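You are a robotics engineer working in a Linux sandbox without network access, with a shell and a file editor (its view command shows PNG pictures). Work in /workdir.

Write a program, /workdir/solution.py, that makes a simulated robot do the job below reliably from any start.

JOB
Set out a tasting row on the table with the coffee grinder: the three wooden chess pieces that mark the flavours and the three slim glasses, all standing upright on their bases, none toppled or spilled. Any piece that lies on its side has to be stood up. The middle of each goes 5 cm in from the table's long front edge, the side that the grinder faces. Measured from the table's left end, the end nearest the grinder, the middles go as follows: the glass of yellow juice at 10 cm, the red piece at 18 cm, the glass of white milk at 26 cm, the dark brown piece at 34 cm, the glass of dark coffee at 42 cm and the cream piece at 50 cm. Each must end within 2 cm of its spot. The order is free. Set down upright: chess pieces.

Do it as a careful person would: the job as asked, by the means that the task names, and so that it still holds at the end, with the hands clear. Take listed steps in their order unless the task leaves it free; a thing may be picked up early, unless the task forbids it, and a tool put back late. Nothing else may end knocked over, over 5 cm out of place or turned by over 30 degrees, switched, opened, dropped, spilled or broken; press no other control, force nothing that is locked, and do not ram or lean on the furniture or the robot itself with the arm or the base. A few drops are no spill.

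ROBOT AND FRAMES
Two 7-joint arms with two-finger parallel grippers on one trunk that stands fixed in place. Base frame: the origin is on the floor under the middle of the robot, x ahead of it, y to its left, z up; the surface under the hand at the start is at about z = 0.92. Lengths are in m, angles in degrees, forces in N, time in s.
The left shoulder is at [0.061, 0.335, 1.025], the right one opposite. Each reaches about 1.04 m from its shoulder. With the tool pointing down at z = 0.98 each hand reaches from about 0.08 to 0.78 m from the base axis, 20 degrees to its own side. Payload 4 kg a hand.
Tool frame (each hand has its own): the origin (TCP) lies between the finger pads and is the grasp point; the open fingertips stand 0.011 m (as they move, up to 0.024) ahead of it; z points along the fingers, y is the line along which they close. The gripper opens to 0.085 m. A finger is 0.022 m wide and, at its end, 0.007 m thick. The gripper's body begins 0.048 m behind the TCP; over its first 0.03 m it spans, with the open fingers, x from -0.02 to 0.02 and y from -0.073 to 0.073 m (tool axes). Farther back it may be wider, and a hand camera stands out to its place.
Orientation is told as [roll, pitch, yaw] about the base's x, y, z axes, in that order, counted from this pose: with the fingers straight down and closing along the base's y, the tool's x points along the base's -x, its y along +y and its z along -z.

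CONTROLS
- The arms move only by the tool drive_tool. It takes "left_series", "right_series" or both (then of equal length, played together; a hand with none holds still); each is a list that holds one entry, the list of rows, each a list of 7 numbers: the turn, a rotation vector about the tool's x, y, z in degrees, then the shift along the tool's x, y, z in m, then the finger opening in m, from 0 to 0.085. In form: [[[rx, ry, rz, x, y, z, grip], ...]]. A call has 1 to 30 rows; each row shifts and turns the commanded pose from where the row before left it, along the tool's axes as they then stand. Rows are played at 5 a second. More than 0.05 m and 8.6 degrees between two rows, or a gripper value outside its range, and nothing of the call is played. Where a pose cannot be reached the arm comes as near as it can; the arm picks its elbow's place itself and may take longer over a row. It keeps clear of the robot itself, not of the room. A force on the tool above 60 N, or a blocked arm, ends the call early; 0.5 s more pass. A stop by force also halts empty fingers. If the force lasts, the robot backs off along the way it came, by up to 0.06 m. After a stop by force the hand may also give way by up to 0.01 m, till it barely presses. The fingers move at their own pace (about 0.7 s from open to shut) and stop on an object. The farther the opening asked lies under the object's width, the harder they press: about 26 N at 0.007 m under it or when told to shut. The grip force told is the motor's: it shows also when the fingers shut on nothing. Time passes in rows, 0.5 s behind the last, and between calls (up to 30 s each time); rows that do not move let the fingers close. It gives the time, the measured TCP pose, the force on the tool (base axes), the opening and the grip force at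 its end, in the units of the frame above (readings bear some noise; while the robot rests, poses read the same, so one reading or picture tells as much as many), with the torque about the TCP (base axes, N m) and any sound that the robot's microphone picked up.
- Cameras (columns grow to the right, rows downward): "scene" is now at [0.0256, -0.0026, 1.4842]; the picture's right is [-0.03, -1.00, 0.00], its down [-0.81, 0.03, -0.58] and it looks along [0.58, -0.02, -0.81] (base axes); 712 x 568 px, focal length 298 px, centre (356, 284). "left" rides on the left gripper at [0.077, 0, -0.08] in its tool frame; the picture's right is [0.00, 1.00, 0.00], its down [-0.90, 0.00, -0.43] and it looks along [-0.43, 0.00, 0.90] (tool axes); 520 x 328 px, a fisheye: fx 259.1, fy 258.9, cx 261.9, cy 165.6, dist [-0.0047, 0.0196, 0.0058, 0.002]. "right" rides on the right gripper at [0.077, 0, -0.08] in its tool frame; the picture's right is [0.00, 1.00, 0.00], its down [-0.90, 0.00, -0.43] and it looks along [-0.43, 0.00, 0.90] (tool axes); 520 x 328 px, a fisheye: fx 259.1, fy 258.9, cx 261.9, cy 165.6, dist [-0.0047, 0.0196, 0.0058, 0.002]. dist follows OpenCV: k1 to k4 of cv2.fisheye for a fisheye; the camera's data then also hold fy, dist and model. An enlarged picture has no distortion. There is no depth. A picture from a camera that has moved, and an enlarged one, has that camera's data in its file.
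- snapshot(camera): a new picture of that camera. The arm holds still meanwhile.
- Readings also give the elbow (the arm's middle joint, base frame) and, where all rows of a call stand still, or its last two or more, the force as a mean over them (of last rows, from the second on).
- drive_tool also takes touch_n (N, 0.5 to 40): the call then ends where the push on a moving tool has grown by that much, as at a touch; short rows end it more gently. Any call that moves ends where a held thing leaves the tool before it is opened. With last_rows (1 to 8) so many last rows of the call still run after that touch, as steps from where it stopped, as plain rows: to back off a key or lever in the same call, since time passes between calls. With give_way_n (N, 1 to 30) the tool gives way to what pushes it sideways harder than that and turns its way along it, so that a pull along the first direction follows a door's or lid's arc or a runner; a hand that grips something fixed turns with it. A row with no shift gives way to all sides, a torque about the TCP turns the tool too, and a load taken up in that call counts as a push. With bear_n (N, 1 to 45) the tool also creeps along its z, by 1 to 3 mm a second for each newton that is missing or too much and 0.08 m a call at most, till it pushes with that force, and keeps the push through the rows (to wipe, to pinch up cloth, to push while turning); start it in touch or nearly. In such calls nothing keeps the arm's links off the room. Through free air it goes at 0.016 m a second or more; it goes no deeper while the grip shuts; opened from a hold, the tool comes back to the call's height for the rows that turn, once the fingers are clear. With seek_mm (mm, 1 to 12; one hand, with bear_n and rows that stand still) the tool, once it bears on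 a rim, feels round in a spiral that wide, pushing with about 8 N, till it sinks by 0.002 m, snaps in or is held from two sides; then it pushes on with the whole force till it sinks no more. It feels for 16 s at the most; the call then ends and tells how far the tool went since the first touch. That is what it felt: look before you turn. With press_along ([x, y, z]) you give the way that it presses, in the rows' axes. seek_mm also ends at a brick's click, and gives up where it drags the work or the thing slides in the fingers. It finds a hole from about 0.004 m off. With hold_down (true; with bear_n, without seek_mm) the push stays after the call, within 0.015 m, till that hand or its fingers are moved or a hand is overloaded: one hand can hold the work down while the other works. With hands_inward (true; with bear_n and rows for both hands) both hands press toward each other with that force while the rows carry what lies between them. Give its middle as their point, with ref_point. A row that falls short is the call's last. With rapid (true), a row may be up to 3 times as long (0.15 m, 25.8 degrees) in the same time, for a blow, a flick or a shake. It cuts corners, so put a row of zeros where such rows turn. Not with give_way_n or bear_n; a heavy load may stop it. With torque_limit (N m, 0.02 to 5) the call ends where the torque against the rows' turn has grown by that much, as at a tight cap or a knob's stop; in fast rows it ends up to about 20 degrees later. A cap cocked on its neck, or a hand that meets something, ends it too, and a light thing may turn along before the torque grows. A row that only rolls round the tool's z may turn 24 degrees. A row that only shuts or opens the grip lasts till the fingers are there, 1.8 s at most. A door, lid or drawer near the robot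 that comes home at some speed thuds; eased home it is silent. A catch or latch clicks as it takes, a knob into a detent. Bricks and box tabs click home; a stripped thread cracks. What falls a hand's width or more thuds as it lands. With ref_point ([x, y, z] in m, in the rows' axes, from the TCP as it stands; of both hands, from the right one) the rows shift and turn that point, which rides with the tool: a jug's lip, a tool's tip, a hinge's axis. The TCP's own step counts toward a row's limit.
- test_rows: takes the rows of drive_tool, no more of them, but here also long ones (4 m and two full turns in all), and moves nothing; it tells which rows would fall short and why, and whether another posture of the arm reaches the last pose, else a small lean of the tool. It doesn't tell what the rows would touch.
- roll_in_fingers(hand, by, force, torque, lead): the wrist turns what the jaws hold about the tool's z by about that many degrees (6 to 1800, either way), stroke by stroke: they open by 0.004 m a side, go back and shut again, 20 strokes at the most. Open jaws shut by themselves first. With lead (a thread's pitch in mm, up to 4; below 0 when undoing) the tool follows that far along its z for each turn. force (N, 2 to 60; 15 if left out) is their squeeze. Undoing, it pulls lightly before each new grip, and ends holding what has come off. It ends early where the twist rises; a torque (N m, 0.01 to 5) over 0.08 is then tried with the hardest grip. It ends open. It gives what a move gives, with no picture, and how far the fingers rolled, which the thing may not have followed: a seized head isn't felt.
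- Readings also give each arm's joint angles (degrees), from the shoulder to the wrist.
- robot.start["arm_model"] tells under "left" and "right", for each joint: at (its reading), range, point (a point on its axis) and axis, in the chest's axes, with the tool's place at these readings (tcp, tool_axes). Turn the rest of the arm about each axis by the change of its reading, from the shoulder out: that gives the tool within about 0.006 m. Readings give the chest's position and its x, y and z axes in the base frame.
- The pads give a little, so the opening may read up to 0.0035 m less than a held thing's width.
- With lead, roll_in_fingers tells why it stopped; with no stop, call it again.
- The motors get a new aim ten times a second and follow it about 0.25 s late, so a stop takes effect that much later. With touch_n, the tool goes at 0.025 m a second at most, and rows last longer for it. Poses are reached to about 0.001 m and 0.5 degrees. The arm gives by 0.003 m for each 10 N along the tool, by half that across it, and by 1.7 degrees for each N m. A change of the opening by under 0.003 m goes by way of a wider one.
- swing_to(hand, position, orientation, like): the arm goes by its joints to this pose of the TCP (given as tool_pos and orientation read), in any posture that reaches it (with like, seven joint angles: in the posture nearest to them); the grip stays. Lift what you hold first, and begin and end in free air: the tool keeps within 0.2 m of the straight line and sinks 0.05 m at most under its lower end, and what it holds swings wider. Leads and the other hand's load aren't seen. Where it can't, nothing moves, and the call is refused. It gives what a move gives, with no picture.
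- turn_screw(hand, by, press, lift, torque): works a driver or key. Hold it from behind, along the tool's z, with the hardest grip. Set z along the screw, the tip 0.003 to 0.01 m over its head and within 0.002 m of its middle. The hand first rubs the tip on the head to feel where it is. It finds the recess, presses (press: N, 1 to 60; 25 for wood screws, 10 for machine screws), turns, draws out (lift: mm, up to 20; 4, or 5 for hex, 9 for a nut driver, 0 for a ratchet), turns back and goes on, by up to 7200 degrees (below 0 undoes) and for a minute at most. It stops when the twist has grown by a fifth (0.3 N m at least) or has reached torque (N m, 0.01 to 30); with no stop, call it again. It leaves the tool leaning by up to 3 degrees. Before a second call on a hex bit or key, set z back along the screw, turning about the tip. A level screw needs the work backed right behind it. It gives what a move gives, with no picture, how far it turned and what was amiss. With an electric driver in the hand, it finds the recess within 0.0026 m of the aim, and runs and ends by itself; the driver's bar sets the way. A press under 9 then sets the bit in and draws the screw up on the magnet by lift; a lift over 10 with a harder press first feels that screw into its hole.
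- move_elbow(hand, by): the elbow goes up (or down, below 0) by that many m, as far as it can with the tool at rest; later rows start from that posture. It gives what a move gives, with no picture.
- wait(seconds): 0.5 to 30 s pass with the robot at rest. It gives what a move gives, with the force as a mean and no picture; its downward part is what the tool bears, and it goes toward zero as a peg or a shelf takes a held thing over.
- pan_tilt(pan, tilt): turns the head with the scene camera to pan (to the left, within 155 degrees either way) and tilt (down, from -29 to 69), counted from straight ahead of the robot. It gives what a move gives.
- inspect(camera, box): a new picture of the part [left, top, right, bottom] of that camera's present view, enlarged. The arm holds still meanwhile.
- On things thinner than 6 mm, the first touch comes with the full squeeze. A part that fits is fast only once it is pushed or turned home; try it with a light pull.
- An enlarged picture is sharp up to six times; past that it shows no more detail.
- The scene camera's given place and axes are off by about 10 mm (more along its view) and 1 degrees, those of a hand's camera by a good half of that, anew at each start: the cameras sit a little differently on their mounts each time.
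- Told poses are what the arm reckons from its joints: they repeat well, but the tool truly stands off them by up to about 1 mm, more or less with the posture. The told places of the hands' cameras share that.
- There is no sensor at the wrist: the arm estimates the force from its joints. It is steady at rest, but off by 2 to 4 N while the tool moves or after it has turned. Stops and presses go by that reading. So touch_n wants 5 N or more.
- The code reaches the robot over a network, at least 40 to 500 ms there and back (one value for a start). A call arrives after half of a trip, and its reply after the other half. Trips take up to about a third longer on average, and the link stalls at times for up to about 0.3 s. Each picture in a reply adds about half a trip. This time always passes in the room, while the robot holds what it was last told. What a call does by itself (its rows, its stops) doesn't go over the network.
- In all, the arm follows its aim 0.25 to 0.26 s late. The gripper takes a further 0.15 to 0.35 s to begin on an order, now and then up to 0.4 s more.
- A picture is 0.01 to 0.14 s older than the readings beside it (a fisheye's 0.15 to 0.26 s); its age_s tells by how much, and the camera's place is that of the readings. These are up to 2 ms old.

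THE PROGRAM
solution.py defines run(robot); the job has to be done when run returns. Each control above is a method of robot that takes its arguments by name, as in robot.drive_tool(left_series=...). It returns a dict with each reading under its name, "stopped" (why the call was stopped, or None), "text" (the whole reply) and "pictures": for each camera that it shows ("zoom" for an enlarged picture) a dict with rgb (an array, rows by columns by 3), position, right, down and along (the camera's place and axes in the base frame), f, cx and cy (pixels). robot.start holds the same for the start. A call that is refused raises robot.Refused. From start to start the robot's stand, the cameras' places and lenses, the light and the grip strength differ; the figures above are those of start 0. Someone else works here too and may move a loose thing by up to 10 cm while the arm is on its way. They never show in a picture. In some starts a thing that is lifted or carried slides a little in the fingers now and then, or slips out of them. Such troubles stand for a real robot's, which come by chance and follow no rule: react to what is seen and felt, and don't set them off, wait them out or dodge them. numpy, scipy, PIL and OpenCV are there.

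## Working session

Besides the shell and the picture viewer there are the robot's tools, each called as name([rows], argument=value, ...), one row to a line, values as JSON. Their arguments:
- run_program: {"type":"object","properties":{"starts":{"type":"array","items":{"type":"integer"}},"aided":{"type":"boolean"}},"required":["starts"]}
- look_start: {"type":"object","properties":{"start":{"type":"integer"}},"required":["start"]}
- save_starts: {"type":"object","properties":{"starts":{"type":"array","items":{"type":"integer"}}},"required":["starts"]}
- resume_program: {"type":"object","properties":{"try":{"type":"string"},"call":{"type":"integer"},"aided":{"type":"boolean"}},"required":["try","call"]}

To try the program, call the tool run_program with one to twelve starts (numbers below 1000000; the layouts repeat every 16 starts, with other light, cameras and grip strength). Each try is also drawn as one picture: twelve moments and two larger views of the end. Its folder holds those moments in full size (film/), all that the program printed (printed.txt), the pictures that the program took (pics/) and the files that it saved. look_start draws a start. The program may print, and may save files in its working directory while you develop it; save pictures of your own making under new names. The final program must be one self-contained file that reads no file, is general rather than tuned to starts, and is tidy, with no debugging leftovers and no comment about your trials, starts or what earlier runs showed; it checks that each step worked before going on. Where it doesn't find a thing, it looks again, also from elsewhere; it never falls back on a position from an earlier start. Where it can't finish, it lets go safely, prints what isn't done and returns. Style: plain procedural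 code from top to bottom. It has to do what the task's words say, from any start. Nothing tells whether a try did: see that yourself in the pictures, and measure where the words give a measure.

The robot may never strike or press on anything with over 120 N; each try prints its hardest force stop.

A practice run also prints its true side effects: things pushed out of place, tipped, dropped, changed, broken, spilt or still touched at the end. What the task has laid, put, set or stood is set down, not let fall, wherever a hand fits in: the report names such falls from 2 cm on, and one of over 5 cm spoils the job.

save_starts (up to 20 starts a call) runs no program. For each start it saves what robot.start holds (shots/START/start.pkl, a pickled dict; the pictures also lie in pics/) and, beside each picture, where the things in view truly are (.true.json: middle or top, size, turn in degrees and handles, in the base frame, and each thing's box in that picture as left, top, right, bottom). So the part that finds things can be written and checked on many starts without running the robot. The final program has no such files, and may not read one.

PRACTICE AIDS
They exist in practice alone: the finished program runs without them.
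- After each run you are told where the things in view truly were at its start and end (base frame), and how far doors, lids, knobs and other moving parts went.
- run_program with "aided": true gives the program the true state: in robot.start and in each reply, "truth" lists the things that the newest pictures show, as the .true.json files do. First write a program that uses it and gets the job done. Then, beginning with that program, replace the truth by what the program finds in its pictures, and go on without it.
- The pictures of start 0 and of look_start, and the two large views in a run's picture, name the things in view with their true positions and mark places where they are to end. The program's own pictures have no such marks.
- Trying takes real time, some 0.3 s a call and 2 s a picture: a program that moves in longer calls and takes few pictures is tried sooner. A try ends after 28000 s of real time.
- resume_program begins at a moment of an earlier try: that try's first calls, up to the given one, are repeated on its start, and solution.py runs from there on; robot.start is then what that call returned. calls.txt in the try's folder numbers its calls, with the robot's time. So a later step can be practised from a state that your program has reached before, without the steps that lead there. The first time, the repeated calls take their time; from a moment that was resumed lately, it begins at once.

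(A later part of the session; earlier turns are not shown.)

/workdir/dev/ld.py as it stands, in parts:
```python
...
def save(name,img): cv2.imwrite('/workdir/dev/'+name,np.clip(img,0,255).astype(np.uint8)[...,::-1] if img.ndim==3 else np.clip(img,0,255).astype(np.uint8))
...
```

View /tmp/ends.png

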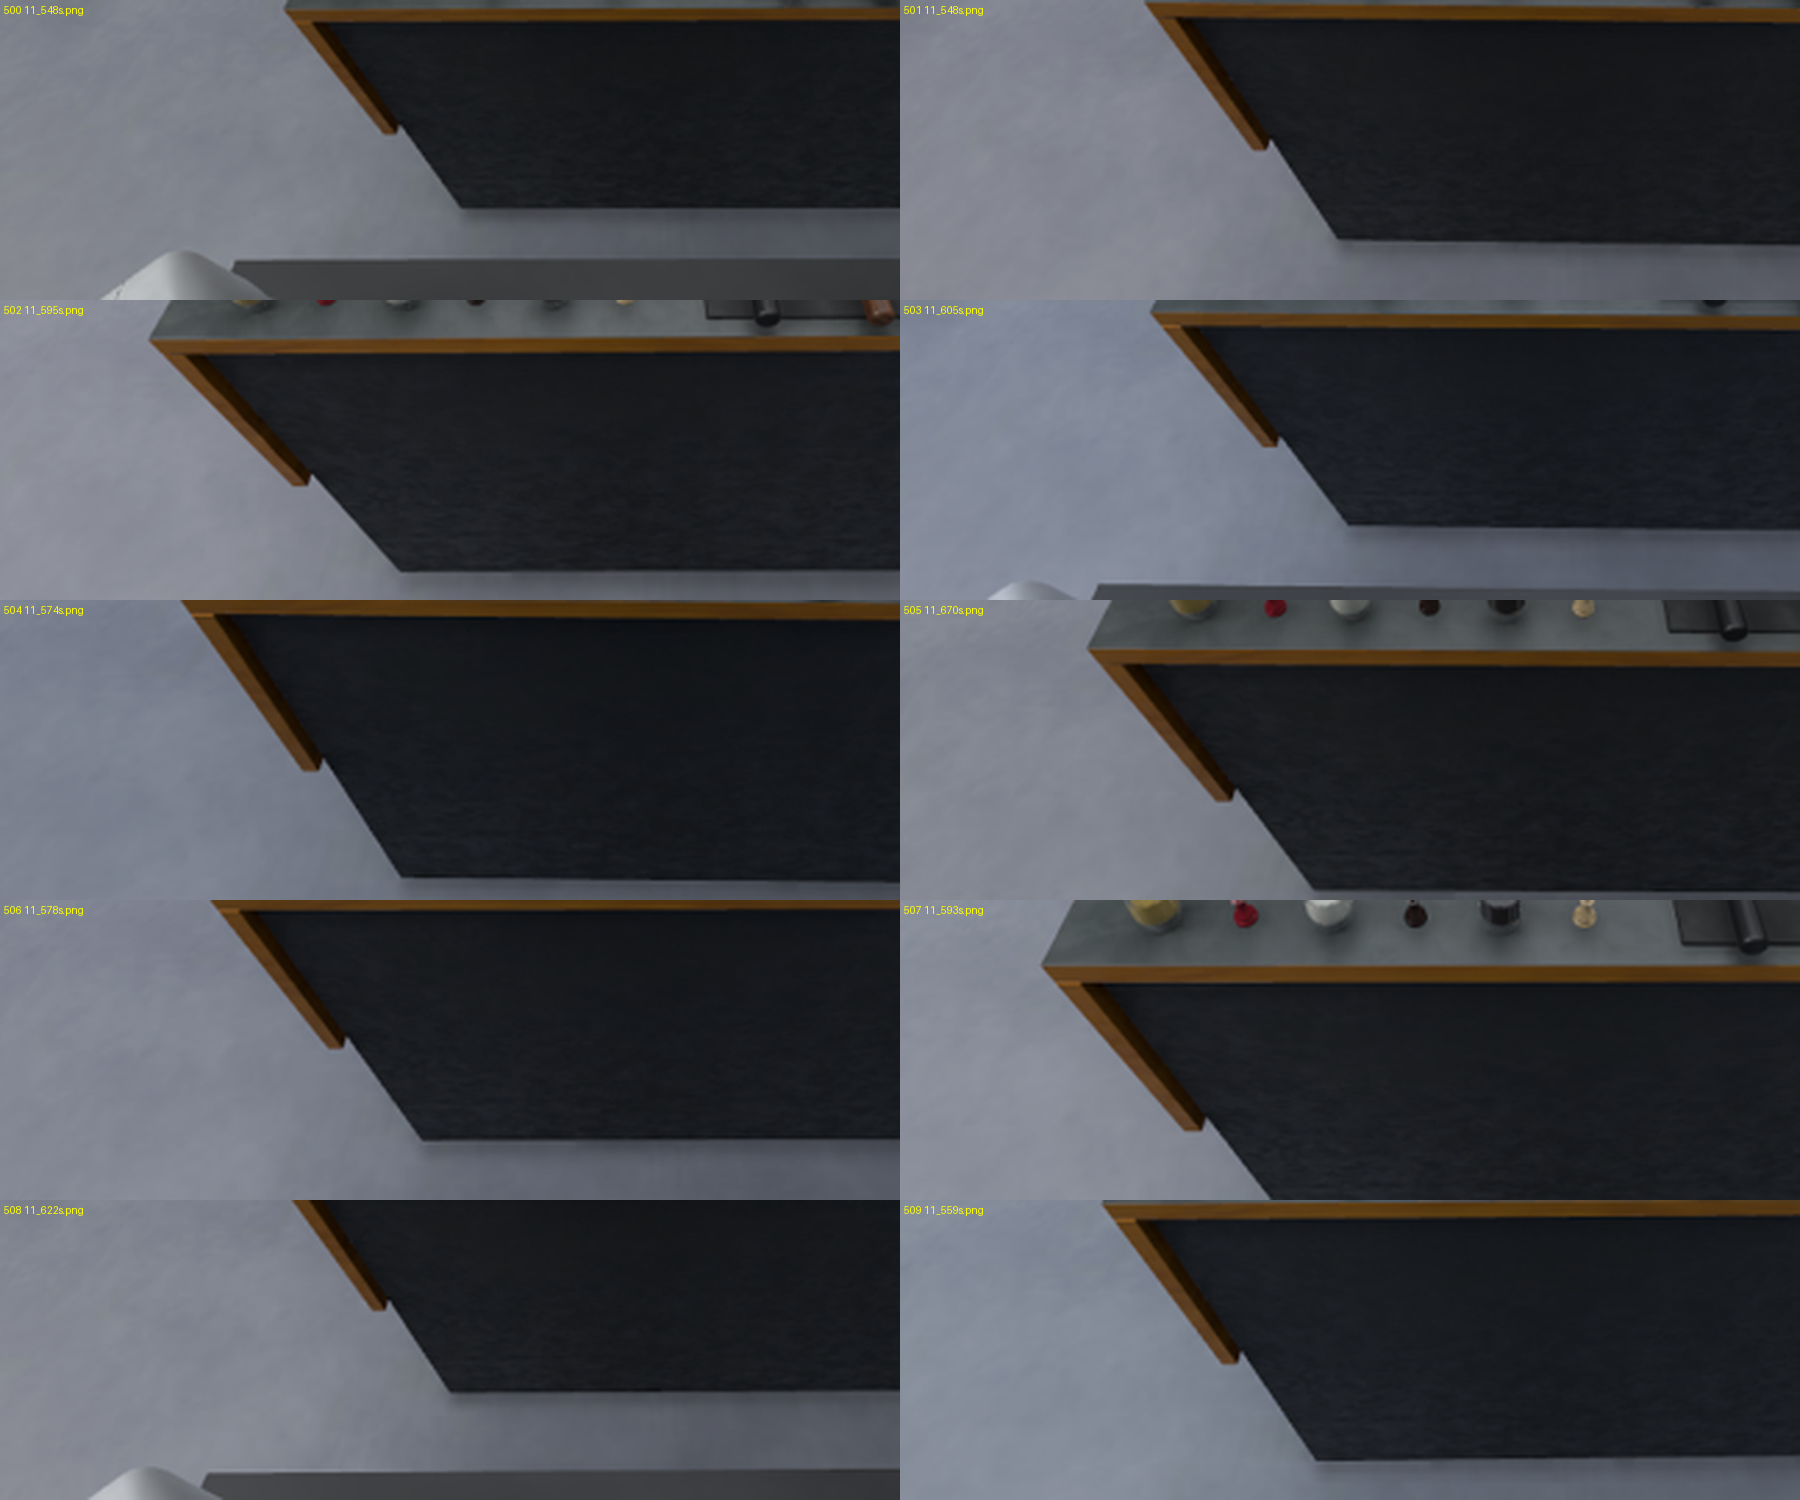

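```bash
cd /workdir && python3 - <<'E'
import glob
from PIL import Image, ImageDraw
M=Image.new('RGB',(1600,1500))
for i,d in enumerate(sorted(glob.glob('runs/04[45]_start50*'))):
    f=sorted(glob.glob(d+'/film/*.png'))
    im=Image.open(f[-1]).convert('RGB').crop((145,180,412,280)).resize((800,300),Image.LANCZOS)
    ImageDraw.Draw(im).text((4,4),d[-3:],fill=(255,255,0))
    M.paste(im,((i%2)*800,(i//2)*300))
M.save('/tmp/ends2.png')
E
cmp solution.py runs/045_start509/solution.py && cmp solution.py runs/044_start500/solution.py && echo unchanged; grep -nE "open\(|truth|pickle|imwrite|\.save\(" solution.py; grep -n -B1 -A1 "ROW_SHIFT" solution.py
```

```text
unchanged
32-GLASSES = ("juice", "milk", "coffee")
33:ROW_SHIFT = -0.005  # the row is aimed a little toward the left end, well within its 2 cm
34-TOLERANCE = 0.01
--
601-def spot(w, name):
602:    return on_table(w, ROW[name] + ROW_SHIFT, ROW_DEPTH)
603-
```

View /tmp/ends2.png

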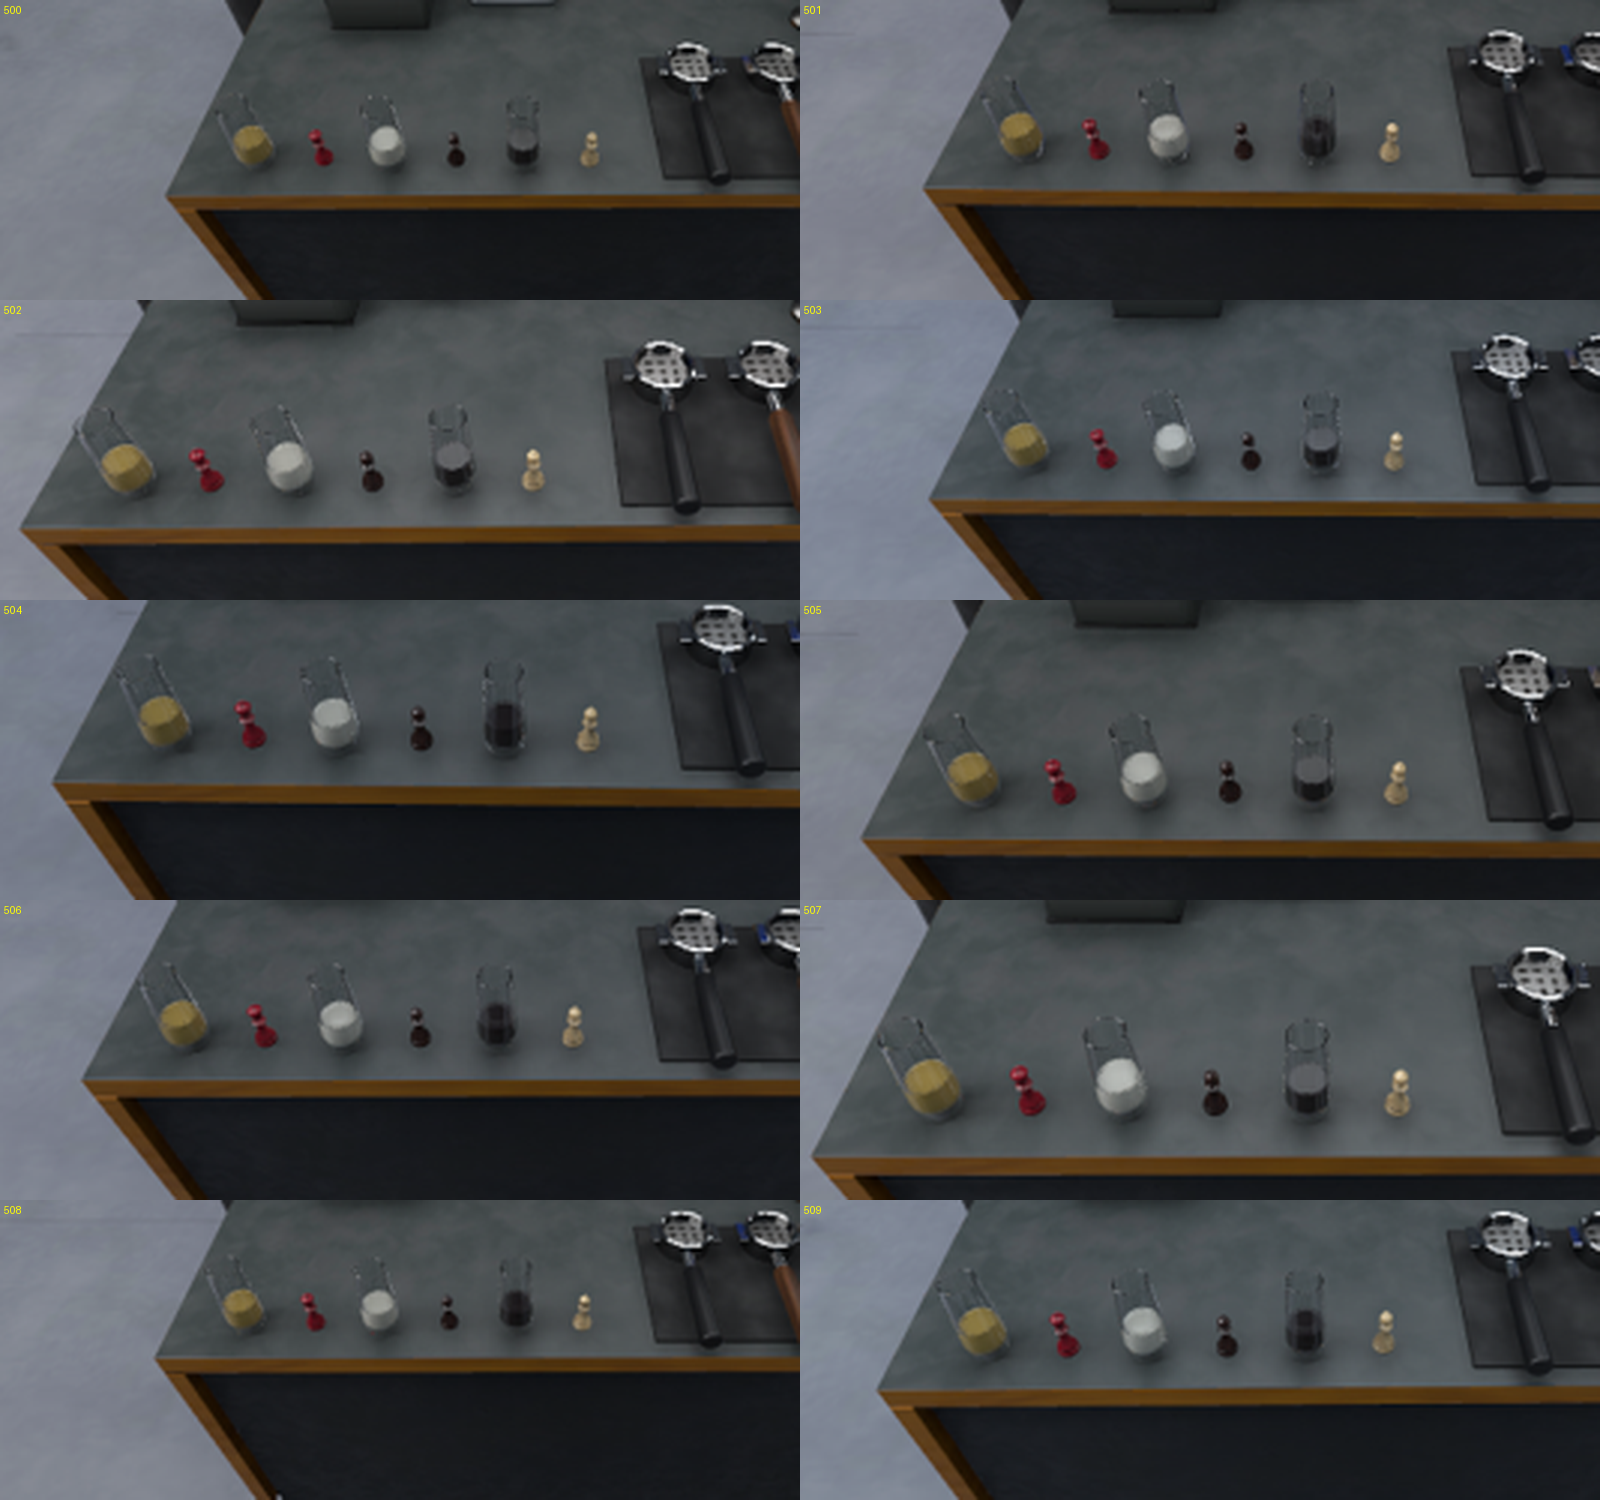

